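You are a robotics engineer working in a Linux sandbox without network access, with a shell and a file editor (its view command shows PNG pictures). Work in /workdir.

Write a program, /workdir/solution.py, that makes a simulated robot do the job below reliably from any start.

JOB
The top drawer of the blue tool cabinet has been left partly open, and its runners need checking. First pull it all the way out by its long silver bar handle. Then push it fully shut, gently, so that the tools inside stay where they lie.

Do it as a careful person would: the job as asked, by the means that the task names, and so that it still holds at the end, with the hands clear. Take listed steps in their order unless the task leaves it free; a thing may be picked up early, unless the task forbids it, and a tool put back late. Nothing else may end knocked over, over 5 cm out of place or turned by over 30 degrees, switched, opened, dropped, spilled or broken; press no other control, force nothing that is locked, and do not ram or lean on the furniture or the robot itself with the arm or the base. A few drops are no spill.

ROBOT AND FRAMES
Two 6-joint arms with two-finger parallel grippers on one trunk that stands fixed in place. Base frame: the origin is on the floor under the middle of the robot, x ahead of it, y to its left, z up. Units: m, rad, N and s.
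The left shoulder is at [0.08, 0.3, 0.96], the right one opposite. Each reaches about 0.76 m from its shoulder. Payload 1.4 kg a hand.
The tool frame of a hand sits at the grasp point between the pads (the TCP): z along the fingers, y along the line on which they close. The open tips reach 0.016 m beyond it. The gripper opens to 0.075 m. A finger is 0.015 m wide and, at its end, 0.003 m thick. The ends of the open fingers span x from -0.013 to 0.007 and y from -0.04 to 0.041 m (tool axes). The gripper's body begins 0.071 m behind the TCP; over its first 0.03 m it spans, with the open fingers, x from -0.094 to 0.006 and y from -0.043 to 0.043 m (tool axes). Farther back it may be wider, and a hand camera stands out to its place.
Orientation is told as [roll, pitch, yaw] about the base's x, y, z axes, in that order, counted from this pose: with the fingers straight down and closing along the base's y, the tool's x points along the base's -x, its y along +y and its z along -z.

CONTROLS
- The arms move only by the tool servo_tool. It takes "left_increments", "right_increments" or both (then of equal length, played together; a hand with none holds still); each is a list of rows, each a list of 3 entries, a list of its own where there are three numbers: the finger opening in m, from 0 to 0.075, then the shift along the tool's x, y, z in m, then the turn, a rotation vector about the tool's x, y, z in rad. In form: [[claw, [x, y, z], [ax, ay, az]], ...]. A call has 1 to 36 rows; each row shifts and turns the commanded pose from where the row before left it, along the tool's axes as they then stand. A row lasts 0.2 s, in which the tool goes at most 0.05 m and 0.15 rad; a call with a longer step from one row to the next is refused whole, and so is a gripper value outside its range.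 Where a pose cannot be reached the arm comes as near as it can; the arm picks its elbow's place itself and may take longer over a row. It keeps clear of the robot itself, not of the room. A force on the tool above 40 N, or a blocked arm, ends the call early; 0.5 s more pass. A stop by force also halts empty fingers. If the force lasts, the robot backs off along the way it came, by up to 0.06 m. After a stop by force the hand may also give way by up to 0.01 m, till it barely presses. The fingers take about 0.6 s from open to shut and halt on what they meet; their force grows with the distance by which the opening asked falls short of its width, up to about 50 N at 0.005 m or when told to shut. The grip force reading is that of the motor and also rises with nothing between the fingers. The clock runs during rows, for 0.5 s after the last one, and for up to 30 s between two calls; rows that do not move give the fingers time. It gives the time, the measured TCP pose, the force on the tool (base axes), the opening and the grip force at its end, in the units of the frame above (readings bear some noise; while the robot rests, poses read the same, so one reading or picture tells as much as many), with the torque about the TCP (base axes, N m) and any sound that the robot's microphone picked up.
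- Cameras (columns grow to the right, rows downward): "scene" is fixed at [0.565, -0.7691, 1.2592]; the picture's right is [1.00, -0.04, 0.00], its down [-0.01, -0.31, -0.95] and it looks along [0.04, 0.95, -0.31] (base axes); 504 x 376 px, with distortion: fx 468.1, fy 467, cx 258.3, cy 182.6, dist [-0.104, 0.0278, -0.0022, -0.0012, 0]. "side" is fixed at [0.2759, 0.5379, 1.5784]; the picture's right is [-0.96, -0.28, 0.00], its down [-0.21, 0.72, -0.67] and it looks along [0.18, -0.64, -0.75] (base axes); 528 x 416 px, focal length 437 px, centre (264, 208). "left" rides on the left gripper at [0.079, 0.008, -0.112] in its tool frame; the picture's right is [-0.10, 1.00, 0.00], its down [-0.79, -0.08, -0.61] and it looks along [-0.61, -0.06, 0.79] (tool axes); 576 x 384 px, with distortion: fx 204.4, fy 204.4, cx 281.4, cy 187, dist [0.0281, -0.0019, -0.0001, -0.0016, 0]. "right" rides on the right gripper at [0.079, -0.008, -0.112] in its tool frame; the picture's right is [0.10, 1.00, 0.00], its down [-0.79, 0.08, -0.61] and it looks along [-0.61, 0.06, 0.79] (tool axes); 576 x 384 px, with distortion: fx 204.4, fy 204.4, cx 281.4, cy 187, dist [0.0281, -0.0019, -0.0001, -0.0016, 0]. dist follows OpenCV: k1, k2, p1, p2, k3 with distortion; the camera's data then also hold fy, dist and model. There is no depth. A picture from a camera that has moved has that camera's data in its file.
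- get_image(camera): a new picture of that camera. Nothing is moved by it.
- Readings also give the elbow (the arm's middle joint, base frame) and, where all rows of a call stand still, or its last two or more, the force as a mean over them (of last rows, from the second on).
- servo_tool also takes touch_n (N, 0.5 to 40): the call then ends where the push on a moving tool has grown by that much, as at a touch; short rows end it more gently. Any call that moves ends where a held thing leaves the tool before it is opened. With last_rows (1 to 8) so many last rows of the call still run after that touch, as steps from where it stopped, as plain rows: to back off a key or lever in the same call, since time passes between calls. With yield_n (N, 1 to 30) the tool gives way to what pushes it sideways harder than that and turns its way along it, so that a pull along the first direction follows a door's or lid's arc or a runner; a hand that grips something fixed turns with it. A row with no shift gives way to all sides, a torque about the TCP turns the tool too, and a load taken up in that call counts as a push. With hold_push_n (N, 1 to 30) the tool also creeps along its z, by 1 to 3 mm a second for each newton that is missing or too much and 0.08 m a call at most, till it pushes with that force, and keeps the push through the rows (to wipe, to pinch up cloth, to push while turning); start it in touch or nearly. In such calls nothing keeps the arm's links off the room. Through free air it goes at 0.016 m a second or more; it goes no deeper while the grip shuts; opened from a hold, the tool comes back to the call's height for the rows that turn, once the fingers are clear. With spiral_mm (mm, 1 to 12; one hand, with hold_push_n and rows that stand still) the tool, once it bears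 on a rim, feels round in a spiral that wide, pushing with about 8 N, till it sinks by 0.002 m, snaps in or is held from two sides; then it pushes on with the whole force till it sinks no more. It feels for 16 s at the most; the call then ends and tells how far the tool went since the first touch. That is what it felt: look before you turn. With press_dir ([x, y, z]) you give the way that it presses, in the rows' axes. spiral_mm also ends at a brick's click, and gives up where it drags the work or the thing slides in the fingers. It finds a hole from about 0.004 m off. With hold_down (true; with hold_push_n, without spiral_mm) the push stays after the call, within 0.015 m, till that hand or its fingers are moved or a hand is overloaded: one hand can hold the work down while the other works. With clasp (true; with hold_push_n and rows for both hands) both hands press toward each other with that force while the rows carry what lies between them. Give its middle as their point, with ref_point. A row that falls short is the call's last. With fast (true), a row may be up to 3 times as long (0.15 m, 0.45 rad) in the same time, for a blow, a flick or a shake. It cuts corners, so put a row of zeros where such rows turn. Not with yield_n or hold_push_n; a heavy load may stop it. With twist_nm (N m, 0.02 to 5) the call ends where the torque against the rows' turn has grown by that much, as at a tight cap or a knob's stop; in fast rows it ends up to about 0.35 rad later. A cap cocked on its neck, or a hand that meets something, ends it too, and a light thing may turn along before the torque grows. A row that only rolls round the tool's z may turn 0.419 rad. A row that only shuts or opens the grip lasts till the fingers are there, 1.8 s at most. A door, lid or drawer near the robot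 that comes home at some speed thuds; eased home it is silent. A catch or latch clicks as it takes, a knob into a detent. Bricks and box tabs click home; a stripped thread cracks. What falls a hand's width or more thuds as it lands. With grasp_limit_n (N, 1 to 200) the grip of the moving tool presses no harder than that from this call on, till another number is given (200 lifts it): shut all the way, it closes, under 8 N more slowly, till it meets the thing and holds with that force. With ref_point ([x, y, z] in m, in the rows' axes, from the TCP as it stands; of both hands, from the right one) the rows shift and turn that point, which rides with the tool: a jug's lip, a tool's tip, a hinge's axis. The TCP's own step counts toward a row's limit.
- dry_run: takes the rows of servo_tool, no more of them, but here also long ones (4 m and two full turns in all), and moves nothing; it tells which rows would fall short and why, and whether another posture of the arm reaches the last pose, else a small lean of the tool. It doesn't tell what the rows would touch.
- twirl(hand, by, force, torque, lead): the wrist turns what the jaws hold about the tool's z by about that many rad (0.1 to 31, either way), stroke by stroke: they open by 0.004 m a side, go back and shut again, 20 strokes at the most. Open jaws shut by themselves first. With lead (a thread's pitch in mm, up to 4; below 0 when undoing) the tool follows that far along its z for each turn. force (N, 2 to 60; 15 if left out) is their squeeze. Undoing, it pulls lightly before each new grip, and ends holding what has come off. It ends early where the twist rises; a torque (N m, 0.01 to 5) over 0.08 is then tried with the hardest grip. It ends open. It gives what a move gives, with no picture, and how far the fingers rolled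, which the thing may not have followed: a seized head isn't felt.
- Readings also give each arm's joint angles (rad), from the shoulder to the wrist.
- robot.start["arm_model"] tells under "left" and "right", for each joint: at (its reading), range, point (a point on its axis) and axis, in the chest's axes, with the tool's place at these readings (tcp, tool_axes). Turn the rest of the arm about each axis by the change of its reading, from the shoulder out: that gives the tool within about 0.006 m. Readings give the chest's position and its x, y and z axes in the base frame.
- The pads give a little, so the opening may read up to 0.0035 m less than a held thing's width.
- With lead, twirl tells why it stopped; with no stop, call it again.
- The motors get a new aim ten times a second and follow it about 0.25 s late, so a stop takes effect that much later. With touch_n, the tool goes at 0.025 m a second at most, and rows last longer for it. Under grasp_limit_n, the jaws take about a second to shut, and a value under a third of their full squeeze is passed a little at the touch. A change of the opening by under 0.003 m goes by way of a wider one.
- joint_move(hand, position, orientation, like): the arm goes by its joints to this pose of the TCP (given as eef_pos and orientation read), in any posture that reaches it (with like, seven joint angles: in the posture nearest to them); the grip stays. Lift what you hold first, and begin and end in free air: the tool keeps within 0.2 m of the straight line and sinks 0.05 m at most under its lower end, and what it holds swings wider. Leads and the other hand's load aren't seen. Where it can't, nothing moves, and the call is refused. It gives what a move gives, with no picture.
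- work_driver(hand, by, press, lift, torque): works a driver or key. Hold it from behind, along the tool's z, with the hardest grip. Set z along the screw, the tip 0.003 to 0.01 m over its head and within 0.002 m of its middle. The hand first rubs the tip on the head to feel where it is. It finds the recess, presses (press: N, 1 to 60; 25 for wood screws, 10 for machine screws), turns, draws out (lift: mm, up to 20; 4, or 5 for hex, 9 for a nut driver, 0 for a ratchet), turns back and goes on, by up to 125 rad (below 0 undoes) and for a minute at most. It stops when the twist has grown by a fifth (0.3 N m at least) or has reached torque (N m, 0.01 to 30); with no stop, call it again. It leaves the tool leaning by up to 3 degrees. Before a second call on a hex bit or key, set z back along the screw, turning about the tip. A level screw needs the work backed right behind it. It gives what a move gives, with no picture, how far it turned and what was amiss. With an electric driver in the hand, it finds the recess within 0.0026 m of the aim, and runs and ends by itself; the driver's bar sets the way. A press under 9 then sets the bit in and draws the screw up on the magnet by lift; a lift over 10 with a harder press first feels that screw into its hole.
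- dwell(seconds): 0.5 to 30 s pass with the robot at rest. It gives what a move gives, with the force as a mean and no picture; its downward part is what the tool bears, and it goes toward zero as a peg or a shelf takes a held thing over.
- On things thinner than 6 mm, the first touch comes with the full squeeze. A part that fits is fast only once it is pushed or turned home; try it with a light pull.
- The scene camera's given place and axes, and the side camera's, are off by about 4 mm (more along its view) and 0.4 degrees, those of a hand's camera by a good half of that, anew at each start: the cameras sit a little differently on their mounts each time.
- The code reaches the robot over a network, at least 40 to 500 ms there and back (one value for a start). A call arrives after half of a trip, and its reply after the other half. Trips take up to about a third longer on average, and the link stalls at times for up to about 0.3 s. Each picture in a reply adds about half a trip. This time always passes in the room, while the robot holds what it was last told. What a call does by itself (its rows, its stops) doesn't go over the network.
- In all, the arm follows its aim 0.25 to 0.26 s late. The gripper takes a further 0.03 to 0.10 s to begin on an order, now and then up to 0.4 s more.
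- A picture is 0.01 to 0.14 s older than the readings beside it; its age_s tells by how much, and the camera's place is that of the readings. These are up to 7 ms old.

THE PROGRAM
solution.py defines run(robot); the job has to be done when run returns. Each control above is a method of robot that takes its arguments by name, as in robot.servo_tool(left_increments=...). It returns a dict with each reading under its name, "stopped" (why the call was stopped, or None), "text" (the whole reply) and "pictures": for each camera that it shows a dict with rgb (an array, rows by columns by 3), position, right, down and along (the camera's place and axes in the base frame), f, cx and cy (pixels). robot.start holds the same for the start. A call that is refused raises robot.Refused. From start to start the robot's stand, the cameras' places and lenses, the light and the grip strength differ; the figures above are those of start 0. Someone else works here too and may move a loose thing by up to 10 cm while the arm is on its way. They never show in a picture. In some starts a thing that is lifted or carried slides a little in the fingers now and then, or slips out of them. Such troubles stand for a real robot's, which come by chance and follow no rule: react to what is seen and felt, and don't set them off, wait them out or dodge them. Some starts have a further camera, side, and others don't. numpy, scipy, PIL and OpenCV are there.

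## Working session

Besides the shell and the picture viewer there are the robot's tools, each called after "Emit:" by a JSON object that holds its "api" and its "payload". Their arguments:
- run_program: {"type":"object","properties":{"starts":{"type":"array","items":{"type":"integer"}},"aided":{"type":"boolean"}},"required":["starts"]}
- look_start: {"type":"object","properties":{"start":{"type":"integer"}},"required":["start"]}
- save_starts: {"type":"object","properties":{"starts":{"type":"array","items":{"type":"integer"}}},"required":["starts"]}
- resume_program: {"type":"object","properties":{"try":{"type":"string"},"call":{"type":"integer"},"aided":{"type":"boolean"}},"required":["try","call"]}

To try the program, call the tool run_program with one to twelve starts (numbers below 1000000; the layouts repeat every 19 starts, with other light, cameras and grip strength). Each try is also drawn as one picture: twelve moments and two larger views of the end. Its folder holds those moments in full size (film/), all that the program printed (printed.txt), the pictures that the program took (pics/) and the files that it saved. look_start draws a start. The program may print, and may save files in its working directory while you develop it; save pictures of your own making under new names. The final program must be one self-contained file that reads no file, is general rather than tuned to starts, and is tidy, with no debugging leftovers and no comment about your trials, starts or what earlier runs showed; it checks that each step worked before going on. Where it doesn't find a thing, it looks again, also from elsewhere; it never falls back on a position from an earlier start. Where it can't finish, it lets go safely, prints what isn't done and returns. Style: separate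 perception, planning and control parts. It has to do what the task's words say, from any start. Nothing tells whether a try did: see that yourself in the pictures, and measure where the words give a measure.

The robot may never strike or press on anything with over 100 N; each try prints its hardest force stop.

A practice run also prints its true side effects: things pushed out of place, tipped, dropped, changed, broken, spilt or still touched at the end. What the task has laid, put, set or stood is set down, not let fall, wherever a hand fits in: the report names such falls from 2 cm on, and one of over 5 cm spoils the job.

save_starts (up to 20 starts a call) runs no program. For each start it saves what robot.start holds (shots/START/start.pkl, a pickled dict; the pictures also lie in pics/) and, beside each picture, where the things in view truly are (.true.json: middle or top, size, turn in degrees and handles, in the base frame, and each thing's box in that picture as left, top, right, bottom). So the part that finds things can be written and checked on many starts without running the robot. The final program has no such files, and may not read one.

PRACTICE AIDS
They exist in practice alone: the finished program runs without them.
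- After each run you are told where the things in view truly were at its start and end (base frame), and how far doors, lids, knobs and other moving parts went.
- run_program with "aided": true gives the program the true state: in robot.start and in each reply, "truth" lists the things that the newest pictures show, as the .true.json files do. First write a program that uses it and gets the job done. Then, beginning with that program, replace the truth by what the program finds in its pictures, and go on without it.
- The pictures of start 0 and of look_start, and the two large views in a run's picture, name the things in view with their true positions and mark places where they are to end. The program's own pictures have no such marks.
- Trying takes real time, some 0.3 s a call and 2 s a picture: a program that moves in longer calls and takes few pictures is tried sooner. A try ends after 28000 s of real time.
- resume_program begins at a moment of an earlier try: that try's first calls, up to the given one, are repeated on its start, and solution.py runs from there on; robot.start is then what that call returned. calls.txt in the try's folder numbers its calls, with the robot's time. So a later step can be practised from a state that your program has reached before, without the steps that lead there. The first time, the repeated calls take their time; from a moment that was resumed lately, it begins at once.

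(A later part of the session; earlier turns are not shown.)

```bash
cd /workdir && cut -c1-250 runs/006_start1/out.txt; echo; cut -c1-250 runs/006_start3/out.txt
```

```text
   2.3 <module>/survey r n=8 d=0.2344 [0.3998, -0.1509, 1.0653] F [5.1, 0.9, 2.8] w 0.0032 q [1.52 1.   0.23] [0.08] []
    locate_drawer Drawer(handle=array([ 0.7058, -0.0555,  0.9125]), inward=array([ 0.9995, -0.0331,  0.    ]), length=np.float64(0.5805034067211382), opening=np.float64(0.06830015819982718))
   6.1 <module>/go_to_drawer l n=11 d=0.3106 [0.3283, 0.4503, 1.1036] F [1.1, 1.6, 1.8] w 0.004 q [ 1.7   1.05 -0.71] [0.08] []
   9.9 <module>/go_to_drawer r n=16 d=0.2313 [0.5583, -0.0363, 0.9206] F [-4.3, -4.3, 3.6] w 0.0753 q [ 2.1  -1.06  1.66] [0.08] []
    measure_lip [0.1367 0.0063]
   dry ['right hand would fall short: row 18 (row 18: the arm is stretched; short by 0.004 m and 0.0 rad; no clear post']
   dry ['every row is in reach']
    choose_grip (array([ 0.6939, -0.07  ,  0.9269]), array([[ 0.0331,  0.1391,  0.9897],       [ 0.9995, -0.0046, -0.0327],       [-0.    ,  0.9903, -0.1392]]))
  12.8 take/stand_off r n=7 d=0.0670 [0.6163, -0.0656, 0.9316] F [-4.3, -1.5, 2.3] w 0.0753 q [ 1.93 -0.97  1.66] [0.08] []
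    measure_lip [ 0.0765 -0.0047]
  14.6 take/stand_off r n=4 d=0.0368 [0.6524, -0.0671, 0.9276] F [-6.3, -3.4, 1.8] w 0.0753 q [ 1.75 -0.86  1.64] [0.08] []
    measure_lip [0.0406 0.0005]
  16.9 take/stand_off r n=5 d=0.0457 [0.6981, -0.071, 0.9283] F [-6.7, -1.9, -0.8] w 0.0753 q [ 1.51 -0.73  1.63] [0.08] []
    measure_lip [-0.0054 -0.0002]
  19.4 <module>/take/set_fingers r n=5 d=0.0000 [0.6993, -0.0705, 0.9303] F [-4.0, -2.3, -0.4] w 0.0279 q [ 1.51 -0.75  1.69] [0.0793] []
  20.5 pull_out/_feel/_drive r n=2 d=0.0030 [0.6989, -0.07, 0.9307] F [1.5, 0.5, 0.2] w 0.0278 q [ 1.51 -0.76  1.7 ] [0.0793] []
  21.5 pull_out/_feel/_drive r n=2 d=0.0030 [0.6968, -0.0694, 0.9313] F [8.1, 3.4, 0.5] w 0.0271 q [ 1.52 -0.78  1.7 ] [0.0804] []
  22.6 pull_out/_feel/_drive r n=2 d=0.0030 [0.695, -0.0695, 0.9312] F [9.4, 3.9, 0.3] w 0.0267 q [ 1.53 -0.8   1.7 ] [0.0819] []
  23.7 pull_out/_feel/_drive r n=2 d=0.0030 [0.6923, -0.0694, 0.9311] F [8.1, 4.1, 0.6] w 0.0267 q [ 1.55 -0.82  1.71] [0.0847] []
  24.7 pull_out/_feel/_drive r n=2 d=0.0030 [0.6893, -0.069, 0.9314] F [9.0, 3.9, 1.1] w 0.0267 q [ 1.57 -0.83  1.71] [0.0875] []
  28.4 pull_out/_glide/_drive r n=15 d=0.0600 [0.6291, -0.0682, 0.9305] F [9.0, 3.2, -1.7] w 0.0267 q [ 1.88 -0.99  1.72] [0.1473] []
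  32.1 pull_out/_glide/_drive r n=15 d=0.0600 [0.5705, -0.0674, 0.9298] F [8.0, 0.1, -3.7] w 0.0268 q [ 2.14 -1.09  1.74] [0.2058] []
  35.8 pull_out/_glide/_drive r n=15 d=0.0600 [0.5099, -0.0668, 0.9288] F [7.0, -2.5, -4.1] w 0.0277 q [ 2.37 -1.17  1.76] [0.2659] []
  39.4 pull_out/_glide/_drive r n=15 d=0.0600 [0.4494, -0.0664, 0.9279] F [6.8, -0.5, -4.3] w 0.0277 q [ 2.57 -1.23  1.8 ] [0.3264] []
  43.1 pull_out/_glide/_drive r n=15 d=0.0600 [0.4009, -0.0664, 0.9266] F [0.0, -1.8, -0.6] w 0.0277 q [ 2.71 -1.24  1.87] [0.375] ['stopped in row 15 (right hand): the force on the tool changed by as much as was asked; the commanded pose now ']
  44.2 pull_out/_feel/_drive r n=2 d=0.0030 [0.4006, -0.0663, 0.9268] F [5.6, -0.9, 1.6] w 0.0276 q [ 2.71 -1.24  1.87] [0.375] []
  45.3 pull_out/_feel/_drive r n=2 d=0.0030 [0.4003, -0.066, 0.927] F [10.0, -0.8, 0.5] w 0.0276 q [ 2.71 -1.24  1.87] [0.375] []
  46.4 pull_out/_feel/_drive r n=2 d=0.0030 [0.4001, -0.0659, 0.9271] F [12.4, 0.5, 0.0] w 0.0276 q [ 2.71 -1.24  1.87] [0.375] []
  47.5 pull_out/_feel/_drive r n=2 d=0.0030 [0.3995, -0.0656, 0.9273] F [17.8, 0.8, -2.7] w 0.0276 q [ 2.71 -1.24  1.87] [0.375] []
  48.5 pull_out/_feel/_drive r n=2 d=0.0030 [0.3992, -0.0654, 0.9275] F [20.9, 2.4, -4.7] w 0.0276 q [ 2.71 -1.24  1.87] [0.375] []
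  49.6 pull_out/_feel/_drive r n=2 d=0.0030 [0.3987, -0.0652, 0.9272] F [25.1, 2.2, -4.7] w 0.0276 q [ 2.71 -1.24  1.88] [0.375] []
  50.7 pull_out/_feel/_drive r n=2 d=0.0030 [0.3978, -0.0657, 0.9265] F [27.4, 2.8, -6.6] w 0.0276 q [ 2.72 -1.23  1.88] [0.375] []
  51.8 push_shut/_feel/_drive r n=2 d=0.0030 [0.3989, -0.065, 0.9273] F [24.3, 1.5, -3.3] w 0.0276 q [ 2.71 -1.23  1.88] [0.375] []
  52.9 push_shut/_feel/_drive r n=2 d=0.0030 [0.3992, -0.0653, 0.9273] F [21.5, 1.5, -2.9] w 0.0276 q [ 2.71 -1.23  1.88] [0.375] []
  53.9 push_shut/_feel/_drive r n=2 d=0.0030 [0.3995, -0.0658, 0.927] F [16.5, 0.5, -1.1] w 0.0276 q [ 2.71 -1.23  1.88] [0.375] []
  55.0 push_shut/_feel/_drive r n=2 d=0.0030 [0.3999, -0.0661, 0.927] F [13.0, 1.6, -0.8] w 0.0276 q [ 2.71 -1.24  1.88] [0.375] []
  56.1 push_shut/_feel/_drive r n=2 d=0.0030 [0.4003, -0.0662, 0.9271] F [9.5, 0.4, -0.4] w 0.0276 q [ 2.71 -1.24  1.88] [0.375] []
  57.2 push_shut/_feel/_drive r n=2 d=0.0030 [0.4005, -0.0664, 0.927] F [5.8, 1.2, 1.1] w 0.0276 q [ 2.71 -1.24  1.88] [0.375] []
  58.2 push_shut/_feel/_drive r n=2 d=0.0030 [0.4008, -0.0664, 0.9267] F [1.2, -0.6, -0.4] w 0.0277 q [ 2.71 -1.24  1.88] [0.375] []
  59.3 push_shut/_feel/_drive r n=2 d=0.0030 [0.4014, -0.067, 0.9267] F [-1.0, -1.6, 0.0] w 0.0277 q [ 2.71 -1.24  1.87] [0.375] []
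  60.4 push_shut/_feel/_drive r n=2 d=0.0030 [0.4023, -0.0682, 0.9265] F [-5.0, -2.8, 0.1] w 0.0277 q [ 2.71 -1.24  1.87] [0.375] []
  61.5 push_shut/_feel/_drive r n=2 d=0.0030 [0.4035, -0.068, 0.9265] F [-7.1, -3.6, -1.3] w 0.0276 q [ 2.7  -1.24  1.87] [0.374] []
  62.6 push_shut/_feel/_drive r n=2 d=0.0030 [0.4059, -0.0679, 0.9267] F [-7.8, -4.1, -0.2] w 0.0276 q [ 2.7  -1.24  1.87] [0.3717] []
  66.2 push_shut/_glide/_drive r n=15 d=0.0600 [0.4656, -0.0687, 0.9277] F [-7.6, -4.9, -0.9] w 0.0276 q [ 2.52 -1.2   1.82] [0.3121] []
  69.9 push_shut/_glide/_drive r n=15 d=0.0600 [0.5262, -0.0687, 0.9284] F [-8.4, -5.5, -0.4] w 0.0276 q [ 2.31 -1.1   1.78] [0.2513] []
  73.6 push_shut/_glide/_drive r n=15 d=0.0600 [0.5855, -0.0684, 0.9293] F [-9.8, -5.2, -0.8] w 0.0277 q [ 2.07 -0.99  1.76] [0.1915] []
  77.3 push_shut/_glide/_drive r n=15 d=0.0600 [0.6462, -0.0675, 0.9303] F [-8.4, -4.6, -0.8] w 0.0277 q [ 1.78 -0.85  1.75] [0.1303] []
  81.0 push_shut/_glide/_drive r n=15 d=0.0600 [0.7084, -0.069, 0.9312] F [-11.0, -4.6, 0.1] w 0.0277 q [ 1.44 -0.68  1.74] [0.0686] []
  83.8 push_shut/_glide/_drive r n=11 d=0.0404 [0.7493, -0.0705, 0.9318] F [-15.1, -5.8, -0.1] w 0.0277 q [ 1.15 -0.54  1.73] [0.0282] []
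  84.9 push_shut/_feel/_drive r n=2 d=0.0012 [0.7502, -0.0703, 0.932] F [-11.6, -3.3, 0.9] w 0.0277 q [ 1.14 -0.53  1.73] [0.0271] []
  86.0 push_shut/_feel/_drive r n=2 d=0.0012 [0.752, -0.0705, 0.9317] F [-15.6, -5.5, -0.1] w 0.0277 q [ 1.13 -0.52  1.73] [0.0255] []
  87.0 push_shut/_feel/_drive r n=2 d=0.0012 [0.7527, -0.0701, 0.9321] F [-11.2, -3.3, -0.3] w 0.0277 q [ 1.12 -0.52  1.73] [0.0244] []
  88.1 push_shut/_feel/_drive r n=2 d=0.0012 [0.7542, -0.0703, 0.9323] F [-11.7, -4.5, 0.2] w 0.0277 q [ 1.11 -0.52  1.73] [0.0232] []
  89.2 push_shut/_feel/_drive r n=2 d=0.0012 [0.7553, -0.0704, 0.9321] F [-11.9, -4.4, 0.3] w 0.0277 q [ 1.1  -0.51  1.73] [0.0221] []
  90.2 push_shut/_feel/_drive r n=2 d=0.0012 [0.7562, -0.0705, 0.9321] F [-10.7, -4.5, 0.1] w 0.0276 q [ 1.09 -0.51  1.73] [0.021] []
  91.3 push_shut/_feel/_drive r n=2 d=0.0012 [0.7576, -0.0702, 0.9322] F [-10.9, -3.6, 0.3] w 0.0277 q [ 1.08 -0.5   1.73] [0.0197] []
  92.4 push_shut/_feel/_drive r n=2 d=0.0012 [0.7589, -0.0704, 0.9321] F [-11.8, -2.9, 0.2] w 0.0277 q [ 1.07 -0.49  1.73] [0.0184] []
  93.5 push_shut/_feel/_drive r n=2 d=0.0012 [0.7604, -0.0701, 0.9323] F [-12.2, -5.1, -1.0] w 0.0276 q [ 1.05 -0.49  1.73] [0.0169] []
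  94.6 push_shut/_feel/_drive r n=2 d=0.0012 [0.7616, -0.0701, 0.9328] F [-1.6, -0.2, -0.2] w 0.0277 q [ 1.04 -0.48  1.73] [0.0154] []
  95.6 push_shut/_feel/_drive r n=2 d=0.0012 [0.763, -0.0699, 0.9319] F [-18.0, -6.6, 1.8] w 0.0276 q [ 1.03 -0.48  1.73] [0.0142] []
  96.7 push_shut/_feel/_drive r n=2 d=0.0012 [0.7634, -0.0701, 0.9324] F [-10.3, -2.9, -0.6] w 0.0276 q [ 1.02 -0.47  1.73] [0.0137] []
  97.8 push_shut/_feel/_drive r n=2 d=0.0012 [0.7651, -0.0692, 0.9317] F [-18.6, -6.9, 0.5] w 0.0276 q [ 1.   -0.46  1.73] [0.0119] []
  98.9 push_shut/_feel/_drive r n=2 d=0.0012 [0.7666, -0.0696, 0.932] F [-16.3, -5.4, 0.3] w 0.0276 q [ 0.99 -0.46  1.73] [0.0104] []
 100.1 push_shut/_feel/_drive r n=2 d=0.0012 [0.7678, -0.0697, 0.9321] F [-16.3, -6.4, 0.5] w 0.0276 q [ 0.98 -0.45  1.73] [0.0092] []
 101.2 push_shut/_feel/_drive r n=2 d=0.0012 [0.769, -0.0693, 0.9319] F [-16.8, -6.3, 0.8] w 0.0276 q [ 0.96 -0.44  1.73] [0.0079] []
 102.3 push_shut/_feel/_drive r n=2 d=0.0012 [0.77, -0.0706, 0.9325] F [-9.0, -2.7, 0.1] w 0.0276 q [ 0.96 -0.44  1.73] [0.0071] []
 103.4 push_shut/_feel/_drive r n=2 d=0.0012 [0.7719, -0.0706, 0.9327] F [-9.0, -3.1, 0.2] w 0.0276 q [ 0.94 -0.43  1.73] [0.0054] []
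 104.5 push_shut/_feel/_drive r n=2 d=0.0012 [0.7725, -0.0706, 0.9325] F [-8.5, -3.5, 0.7] w 0.0276 q [ 0.93 -0.43  1.73] [0.0047] []
 105.5 push_shut/_feel/_drive r n=2 d=0.0012 [0.7744, -0.0706, 0.9326] F [-7.5, -3.1, 0.4] w 0.0276 q [ 0.91 -0.42  1.73] [0.0029] []
 106.6 push_shut/_feel/_drive r n=2 d=0.0012 [0.7754, -0.0705, 0.9323] F [-13.3, -5.3, 0.0] w 0.0276 q [ 0.9  -0.41  1.73] [0.002] []
 107.7 push_shut/_feel/_drive r n=2 d=0.0012 [0.7772, -0.0707, 0.9325] F [-12.7, -4.0, -0.6] w 0.0276 q [ 0.88 -0.4   1.73] [0.0003] ['heard: click']
 108.8 push_shut/_feel/_drive r n=2 d=0.0012 [0.7777, -0.0709, 0.9325] F [-14.6, -5.5, -0.7] w 0.0276 q [ 0.88 -0.4   1.73] [-0.0] []
 110.8 _run_code/<module>/let_go/set_fingers r n=5 d=0.0000 [0.7781, -0.0691, 0.9337] F [-4.9, -1.2, -0.2] w 0.0753 q [ 0.86 -0.37  1.73] [-0.0] []
 114.5 <module>/let_go r n=15 d=0.1500 [0.63, -0.0699, 0.9182] F [5.0, 1.7, -3.8] w 0.0753 q [ 1.87 -0.87  1.74] [0.0001] []
 118.4 <module>/survey r n=16 d=0.2893 [0.3961, -0.2057, 1.0683] F [-2.5, -1.5, -5.6] w 0.004 q [1.64 0.95 0.11] [0.0001] []
    locate_drawer Drawer(handle=array([ 0.7818, -0.0569,  0.9149]), inward=array([ 0.9995, -0.032 ,  0.    ]), length=np.float64(0.5863332580654655), opening=np.float64(-0.00022578025432642653))

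   2.3 <module>/survey r n=8 d=0.2361 [0.3974, -0.1512, 1.0636] F [-1.6, -0.6, -3.8] w 0.0047 q [1.53 1.   0.23] [0.08] []
    locate_drawer Drawer(handle=array([ 0.6445, -0.1017,  0.9156]), inward=array([ 0.9996, -0.0283,  0.    ]), length=np.float64(0.5685290729952549), opening=np.float64(0.06493305721076918))
   5.7 <module>/go_to_drawer l n=11 d=0.3101 [0.3282, 0.4512, 1.1017] F [-1.5, -5.3, -5.0] w 0.0036 q [ 1.72  1.04 -0.72] [0.08] []
   9.4 <module>/go_to_drawer r n=16 d=0.1939 [0.5021, -0.037, 0.9259] F [0.4, -0.7, -0.1] w 0.0747 q [ 2.32 -1.17  1.67] [0.08] []
    measure_lip [0.1284 0.0076]
   dry ['right hand would fall short: row 10 (row 10: joint 6 at its end (1 is at the shoulder); short by 0.011 m and 0']
   dry ['every row is in reach']
    choose_grip (array([ 0.6296, -0.07  ,  0.9335]), array([[ 0.0283,  0.1391,  0.9899],       [ 0.9996, -0.0039, -0.028 ],       [-0.    ,  0.9903, -0.1392]]))
  11.8 take/stand_off r n=7 d=0.0672 [0.5601, -0.0654, 0.9368] F [-3.5, -1.1, 1.5] w 0.0747 q [ 2.17 -1.06  1.67] [0.08] []
    measure_lip [ 0.0736 -0.0008]
  13.4 take/stand_off r n=4 d=0.0337 [0.5931, -0.0689, 0.9353] F [-3.4, -0.9, 2.5] w 0.0747 q [ 2.04 -0.98  1.65] [0.08] []
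    measure_lip [0.0396 0.0003]
  15.2 take/stand_off r n=5 d=0.0446 [0.6371, -0.0694, 0.9366] F [-4.8, -1.1, 0.4] w 0.0747 q [ 1.83 -0.87  1.64] [0.08] []
    measure_lip [-0.0027 -0.0014]
  17.3 <module>/take/set_fingers r n=5 d=0.0000 [0.6373, -0.0692, 0.9363] F [-4.5, -2.0, -0.2] w 0.0274 q [ 1.83 -0.88  1.67] [0.0797] []
  18.3 pull_out/_feel/_drive r n=2 d=0.0030 [0.6371, -0.0689, 0.9365] F [-0.7, -0.3, -0.9] w 0.0273 q [ 1.84 -0.88  1.68] [0.0797] []
  19.2 pull_out/_feel/_drive r n=2 d=0.0030 [0.6364, -0.0678, 0.9368] F [3.4, 2.5, 0.6] w 0.0276 q [ 1.84 -0.89  1.68] [0.0799] []
  20.2 pull_out/_feel/_drive r n=2 d=0.0030 [0.6344, -0.068, 0.9368] F [6.0, 2.4, -0.5] w 0.0272 q [ 1.85 -0.91  1.68] [0.0817] []
  21.2 pull_out/_feel/_drive r n=2 d=0.0030 [0.6325, -0.0671, 0.9373] F [10.9, 4.4, -0.3] w 0.0271 q [ 1.86 -0.92  1.68] [0.0831] []
  22.1 pull_out/_feel/_drive r n=2 d=0.0030 [0.6293, -0.0678, 0.937] F [8.6, 3.6, -0.1] w 0.0272 q [ 1.88 -0.94  1.69] [0.0863] []
  25.7 pull_out/_glide/_drive r n=15 d=0.0600 [0.5696, -0.0666, 0.937] F [9.1, 3.4, -2.1] w 0.0272 q [ 2.14 -1.07  1.7 ] [0.1452] []
  29.2 pull_out/_glide/_drive r n=15 d=0.0600 [0.5097, -0.0664, 0.9365] F [6.9, 0.8, -3.9] w 0.0272 q [ 2.37 -1.15  1.73] [0.205] []
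  32.8 pull_out/_glide/_drive r n=15 d=0.0600 [0.4495, -0.0662, 0.9357] F [7.0, 0.4, -2.7] w 0.0273 q [ 2.57 -1.2   1.76] [0.2649] []
  36.4 pull_out/_glide/_drive r n=15 d=0.0600 [0.3887, -0.0661, 0.935] F [7.5, 0.3, -2.9] w 0.0274 q [ 2.74 -1.21  1.83] [0.3252] []
  40.0 pull_out/_glide/_drive r n=15 d=0.0600 [0.3385, -0.0662, 0.9335] F [1.1, -1.8, -0.3] w 0.0271 q [ 2.84 -1.13  1.95] [0.375] ['stopped in row 15 (right hand): the force on the tool changed by as much as was asked; the commanded pose now ']
  41.0 pull_out/_feel/_drive r n=2 d=0.0030 [0.3382, -0.0661, 0.9336] F [5.0, -0.2, 0.0] w 0.0271 q [ 2.84 -1.12  1.95] [0.375] []
  41.9 pull_out/_feel/_drive r n=2 d=0.0030 [0.3377, -0.0655, 0.9334] F [10.7, -0.6, -0.1] w 0.0271 q [ 2.84 -1.12  1.96] [0.375] []
  42.9 pull_out/_feel/_drive r n=2 d=0.0030 [0.3373, -0.0652, 0.9336] F [14.9, 0.6, -2.3] w 0.0271 q [ 2.84 -1.11  1.96] [0.375] []
  43.9 pull_out/_feel/_drive r n=2 d=0.0030 [0.3371, -0.0649, 0.9338] F [18.6, 2.4, -2.8] w 0.0271 q [ 2.84 -1.1   1.97] [0.375] []
  44.8 pull_out/_feel/_drive r n=2 d=0.0030 [0.3366, -0.0645, 0.9341] F [23.3, 7.6, -7.6] w 0.0271 q [ 2.83 -1.08  1.98] [0.375] []
  45.8 pull_out/_feel/_drive r n=2 d=0.0030 [0.336, -0.0642, 0.9337] F [26.0, 6.0, -3.0] w 0.0271 q [ 2.83 -1.07  1.99] [0.375] []
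  46.8 push_shut/_feel/_drive r n=2 d=0.0030 [0.3364, -0.0646, 0.9337] F [22.8, 4.9, -3.0] w 0.027 q [ 2.83 -1.07  1.99] [0.375] []
  47.7 push_shut/_feel/_drive r n=2 d=0.0030 [0.3368, -0.0648, 0.9339] F [17.4, 6.6, -2.4] w 0.027 q [ 2.83 -1.08  1.98] [0.375] []
  48.7 push_shut/_feel/_drive r n=2 d=0.0030 [0.337, -0.0652, 0.9337] F [13.9, 6.7, -0.1] w 0.027 q [ 2.83 -1.09  1.98] [0.375] []
  49.6 push_shut/_feel/_drive r n=2 d=0.0030 [0.3375, -0.0655, 0.9337] F [10.7, 5.6, -0.8] w 0.027 q [ 2.83 -1.09  1.98] [0.375] []
  50.6 push_shut/_feel/_drive r n=2 d=0.0030 [0.338, -0.066, 0.9336] F [4.3, 4.9, -0.2] w 0.027 q [ 2.83 -1.1   1.97] [0.375] []
  51.6 push_shut/_feel/_drive r n=2 d=0.0030 [0.3394, -0.0671, 0.9334] F [-2.1, 0.5, 2.1] w 0.027 q [ 2.84 -1.11  1.97] [0.375] []
  52.5 push_shut/_feel/_drive r n=2 d=0.0030 [0.3399, -0.0676, 0.9333] F [-3.4, 0.3, 0.2] w 0.027 q [ 2.84 -1.12  1.96] [0.375] []
  53.5 push_shut/_feel/_drive r n=2 d=0.0030 [0.3406, -0.0679, 0.9333] F [-7.1, 0.3, 0.2] w 0.027 q [ 2.84 -1.12  1.96] [0.3747] []
  54.5 push_shut/_feel/_drive r n=2 d=0.0030 [0.3426, -0.0679, 0.933] F [-6.2, 0.5, 0.5] w 0.027 q [ 2.84 -1.15  1.95] [0.3724] []
  55.4 push_shut/_feel/_drive r n=2 d=0.0030 [0.3454, -0.0684, 0.9331] F [-6.8, -0.6, 0.0] w 0.027 q [ 2.83 -1.16  1.94] [0.3697] []
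  59.0 push_shut/_glide/_drive r n=15 d=0.0600 [0.4034, -0.0686, 0.9346] F [-7.4, -3.0, -0.5] w 0.0271 q [ 2.7  -1.21  1.84] [0.3125] []
  62.5 push_shut/_glide/_drive r n=15 d=0.0600 [0.4634, -0.0687, 0.9349] F [-8.8, -3.0, 0.0] w 0.0271 q [ 2.52 -1.18  1.78] [0.2528] []
  66.1 push_shut/_glide/_drive r n=15 d=0.0600 [0.5231, -0.0688, 0.9356] F [-10.2, -4.8, -0.1] w 0.0273 q [ 2.31 -1.09  1.75] [0.1929] []
  69.7 push_shut/_glide/_drive r n=15 d=0.0600 [0.583, -0.0685, 0.9362] F [-9.1, -3.1, -0.3] w 0.0273 q [ 2.08 -0.99  1.72] [0.1331] []
  73.3 push_shut/_glide/_drive r n=15 d=0.0600 [0.6446, -0.0672, 0.9366] F [-8.5, -3.9, -0.8] w 0.0273 q [ 1.79 -0.85  1.71] [0.0709] []
  75.6 push_shut/_glide/_drive r n=9 d=0.0329 [0.6789, -0.0677, 0.9365] F [-11.9, -4.8, 1.6] w 0.0273 q [ 1.61 -0.76  1.7 ] [0.0368] []
  76.6 push_shut/_feel/_drive r n=2 d=0.0012 [0.6792, -0.0676, 0.9367] F [-10.1, -3.9, -0.4] w 0.0273 q [ 1.61 -0.76  1.7 ] [0.0365] []
  77.5 push_shut/_feel/_drive r n=2 d=0.0012 [0.6809, -0.0672, 0.937] F [-10.1, -3.8, 0.6] w 0.0273 q [ 1.6  -0.76  1.7 ] [0.0345] []
  78.5 push_shut/_feel/_drive r n=2 d=0.0012 [0.6822, -0.067, 0.9371] F [-10.5, -4.3, -0.8] w 0.0273 q [ 1.59 -0.75  1.7 ] [0.0332] []
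  79.5 push_shut/_feel/_drive r n=2 d=0.0012 [0.6835, -0.0669, 0.9371] F [-9.8, -4.1, -0.7] w 0.0273 q [ 1.58 -0.75  1.7 ] [0.0319] []
  80.4 push_shut/_feel/_drive r n=2 d=0.0012 [0.6843, -0.0674, 0.9372] F [-10.8, -4.4, 0.1] w 0.0273 q [ 1.58 -0.75  1.7 ] [0.0313] []
  81.4 push_shut/_feel/_drive r n=2 d=0.0012 [0.6859, -0.0667, 0.9373] F [-8.9, -3.9, 0.6] w 0.0273 q [ 1.57 -0.74  1.7 ] [0.0294] []
  82.4 push_shut/_feel/_drive r n=2 d=0.0012 [0.6878, -0.0671, 0.937] F [-8.9, -4.0, 0.4] w 0.0273 q [ 1.56 -0.74  1.7 ] [0.0277] []
  83.3 push_shut/_feel/_drive r n=2 d=0.0012 [0.6888, -0.0673, 0.9372] F [-9.7, -3.4, -0.5] w 0.0273 q [ 1.56 -0.74  1.7 ] [0.027] []
  84.3 push_shut/_feel/_drive r n=2 d=0.0012 [0.6893, -0.0672, 0.9373] F [-9.2, -4.4, 0.3] w 0.0273 q [ 1.55 -0.74  1.7 ] [0.0264] []
  85.3 push_shut/_feel/_drive r n=2 d=0.0012 [0.6908, -0.0667, 0.9369] F [-13.7, -5.6, 1.4] w 0.0273 q [ 1.54 -0.73  1.7 ] [0.0246] []
  86.2 push_shut/_feel/_drive r n=2 d=0.0012 [0.6916, -0.0665, 0.937] F [-10.1, -5.0, 0.2] w 0.0273 q [ 1.53 -0.73  1.7 ] [0.0235] []
  87.2 push_shut/_feel/_drive r n=2 d=0.0012 [0.6932, -0.0662, 0.937] F [-10.6, -4.8, -0.2] w 0.0273 q [ 1.52 -0.72  1.7 ] [0.0219] []
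  88.2 push_shut/_feel/_drive r n=2 d=0.0012 [0.6943, -0.0657, 0.9369] F [-14.4, -6.9, 0.7] w 0.0273 q [ 1.52 -0.72  1.7 ] [0.0206] []
  89.1 push_shut/_feel/_drive r n=2 d=0.0012 [0.6958, -0.0665, 0.9371] F [-11.4, -4.9, 0.0] w 0.0273 q [ 1.51 -0.72  1.7 ] [0.0193] []
  90.1 push_shut/_feel/_drive r n=2 d=0.0012 [0.6976, -0.0674, 0.9371] F [-8.4, -3.5, 0.6] w 0.0273 q [ 1.5  -0.71  1.7 ] [0.0179] []
  91.1 push_shut/_feel/_drive r n=2 d=0.0012 [0.6987, -0.0667, 0.9374] F [-8.9, -3.2, 0.9] w 0.0273 q [ 1.49 -0.71  1.7 ] [0.0165] []
  92.0 push_shut/_feel/_drive r n=2 d=0.0012 [0.699, -0.0662, 0.9373] F [-8.6, -4.4, 0.6] w 0.0273 q [ 1.49 -0.7   1.7 ] [0.0161] []
  93.0 push_shut/_feel/_drive r n=2 d=0.0012 [0.7005, -0.0663, 0.9374] F [-8.8, -3.2, -1.3] w 0.0273 q [ 1.48 -0.7   1.7 ] [0.0148] []
  94.0 push_shut/_feel/_drive r n=2 d=0.0012 [0.7027, -0.0654, 0.9371] F [-10.1, -3.9, 0.1] w 0.0273 q [ 1.46 -0.69  1.7 ] [0.0119] []
  94.9 push_shut/_feel/_drive r n=2 d=0.0012 [0.7037, -0.066, 0.9374] F [-7.1, -3.3, 0.0] w 0.0273 q [ 1.46 -0.69  1.7 ] [0.0113] []
  95.9 push_shut/_feel/_drive r n=2 d=0.0012 [0.7058, -0.0657, 0.9376] F [-6.2, -2.7, 0.0] w 0.0273 q [ 1.45 -0.68  1.7 ] [0.0091] []
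  96.8 push_shut/_feel/_drive r n=2 d=0.0012 [0.7065, -0.0657, 0.9374] F [-7.1, -3.4, -0.4] w 0.0273 q [ 1.44 -0.68  1.7 ] [0.0084] []
  97.8 push_shut/_feel/_drive r n=2 d=0.0012 [0.7076, -0.0653, 0.9375] F [-5.8, -2.4, -0.2] w 0.0273 q [ 1.43 -0.68  1.7 ] [0.007] []
  98.8 push_shut/_feel/_drive r n=2 d=0.0012 [0.709, -0.0654, 0.9376] F [-6.9, -2.7, 0.3] w 0.0273 q [ 1.42 -0.67  1.7 ] [0.0055] []
  99.8 push_shut/_feel/_drive r n=2 d=0.0012 [0.7113, -0.0653, 0.9375] F [-6.1, -3.0, 0.6] w 0.0273 q [ 1.41 -0.66  1.7 ] [0.0033] []
 100.7 push_shut/_feel/_drive r n=2 d=0.0012 [0.7117, -0.0652, 0.9376] F [-6.1, -3.5, 0.4] w 0.0273 q [ 1.4  -0.66  1.7 ] [0.0025] []
 101.7 push_shut/_feel/_drive r n=2 d=0.0012 [0.7133, -0.0654, 0.9372] F [-11.5, -5.4, 1.0] w 0.0273 q [ 1.4  -0.66  1.69] [0.0015] []
 102.7 push_shut/_feel/_drive r n=2 d=0.0012 [0.7137, -0.0655, 0.9372] F [-12.7, -5.5, 0.9] w 0.0273 q [ 1.4  -0.66  1.69] [0.0011] ['heard: click']
 103.6 push_shut/_feel/_drive r n=2 d=0.0012 [0.7148, -0.0649, 0.9376] F [-7.3, -3.7, -0.2] w 0.0273 q [ 1.39 -0.65  1.69] [-0.0] []
 105.6 _run_code/<module>/let_go/set_fingers r n=5 d=0.0000 [0.7159, -0.0647, 0.9376] F [-4.8, -1.9, 1.4] w 0.0749 q [ 1.37 -0.63  1.7 ] [-0.0] []
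 109.2 <module>/let_go r n=15 d=0.1500 [0.568, -0.0706, 0.9241] F [6.1, 3.0, -4.0] w 0.0749 q [ 2.14 -1.    1.73] [0.0001] []
 112.9 <module>/survey r n=16 d=0.2588 [0.3953, -0.2463, 1.0712] F [-4.2, 0.1, -4.6] w 0.0033 q [ 1.66  0.96 -0.01] [0.0001] []
    locate_drawer Drawer(handle=array([ 0.724 , -0.1008,  0.9198]), inward=array([ 1.    , -0.0086,  0.    ]), length=np.float64(0.5804175868896683), opening=np.float64(0.0003542589972831373))
```

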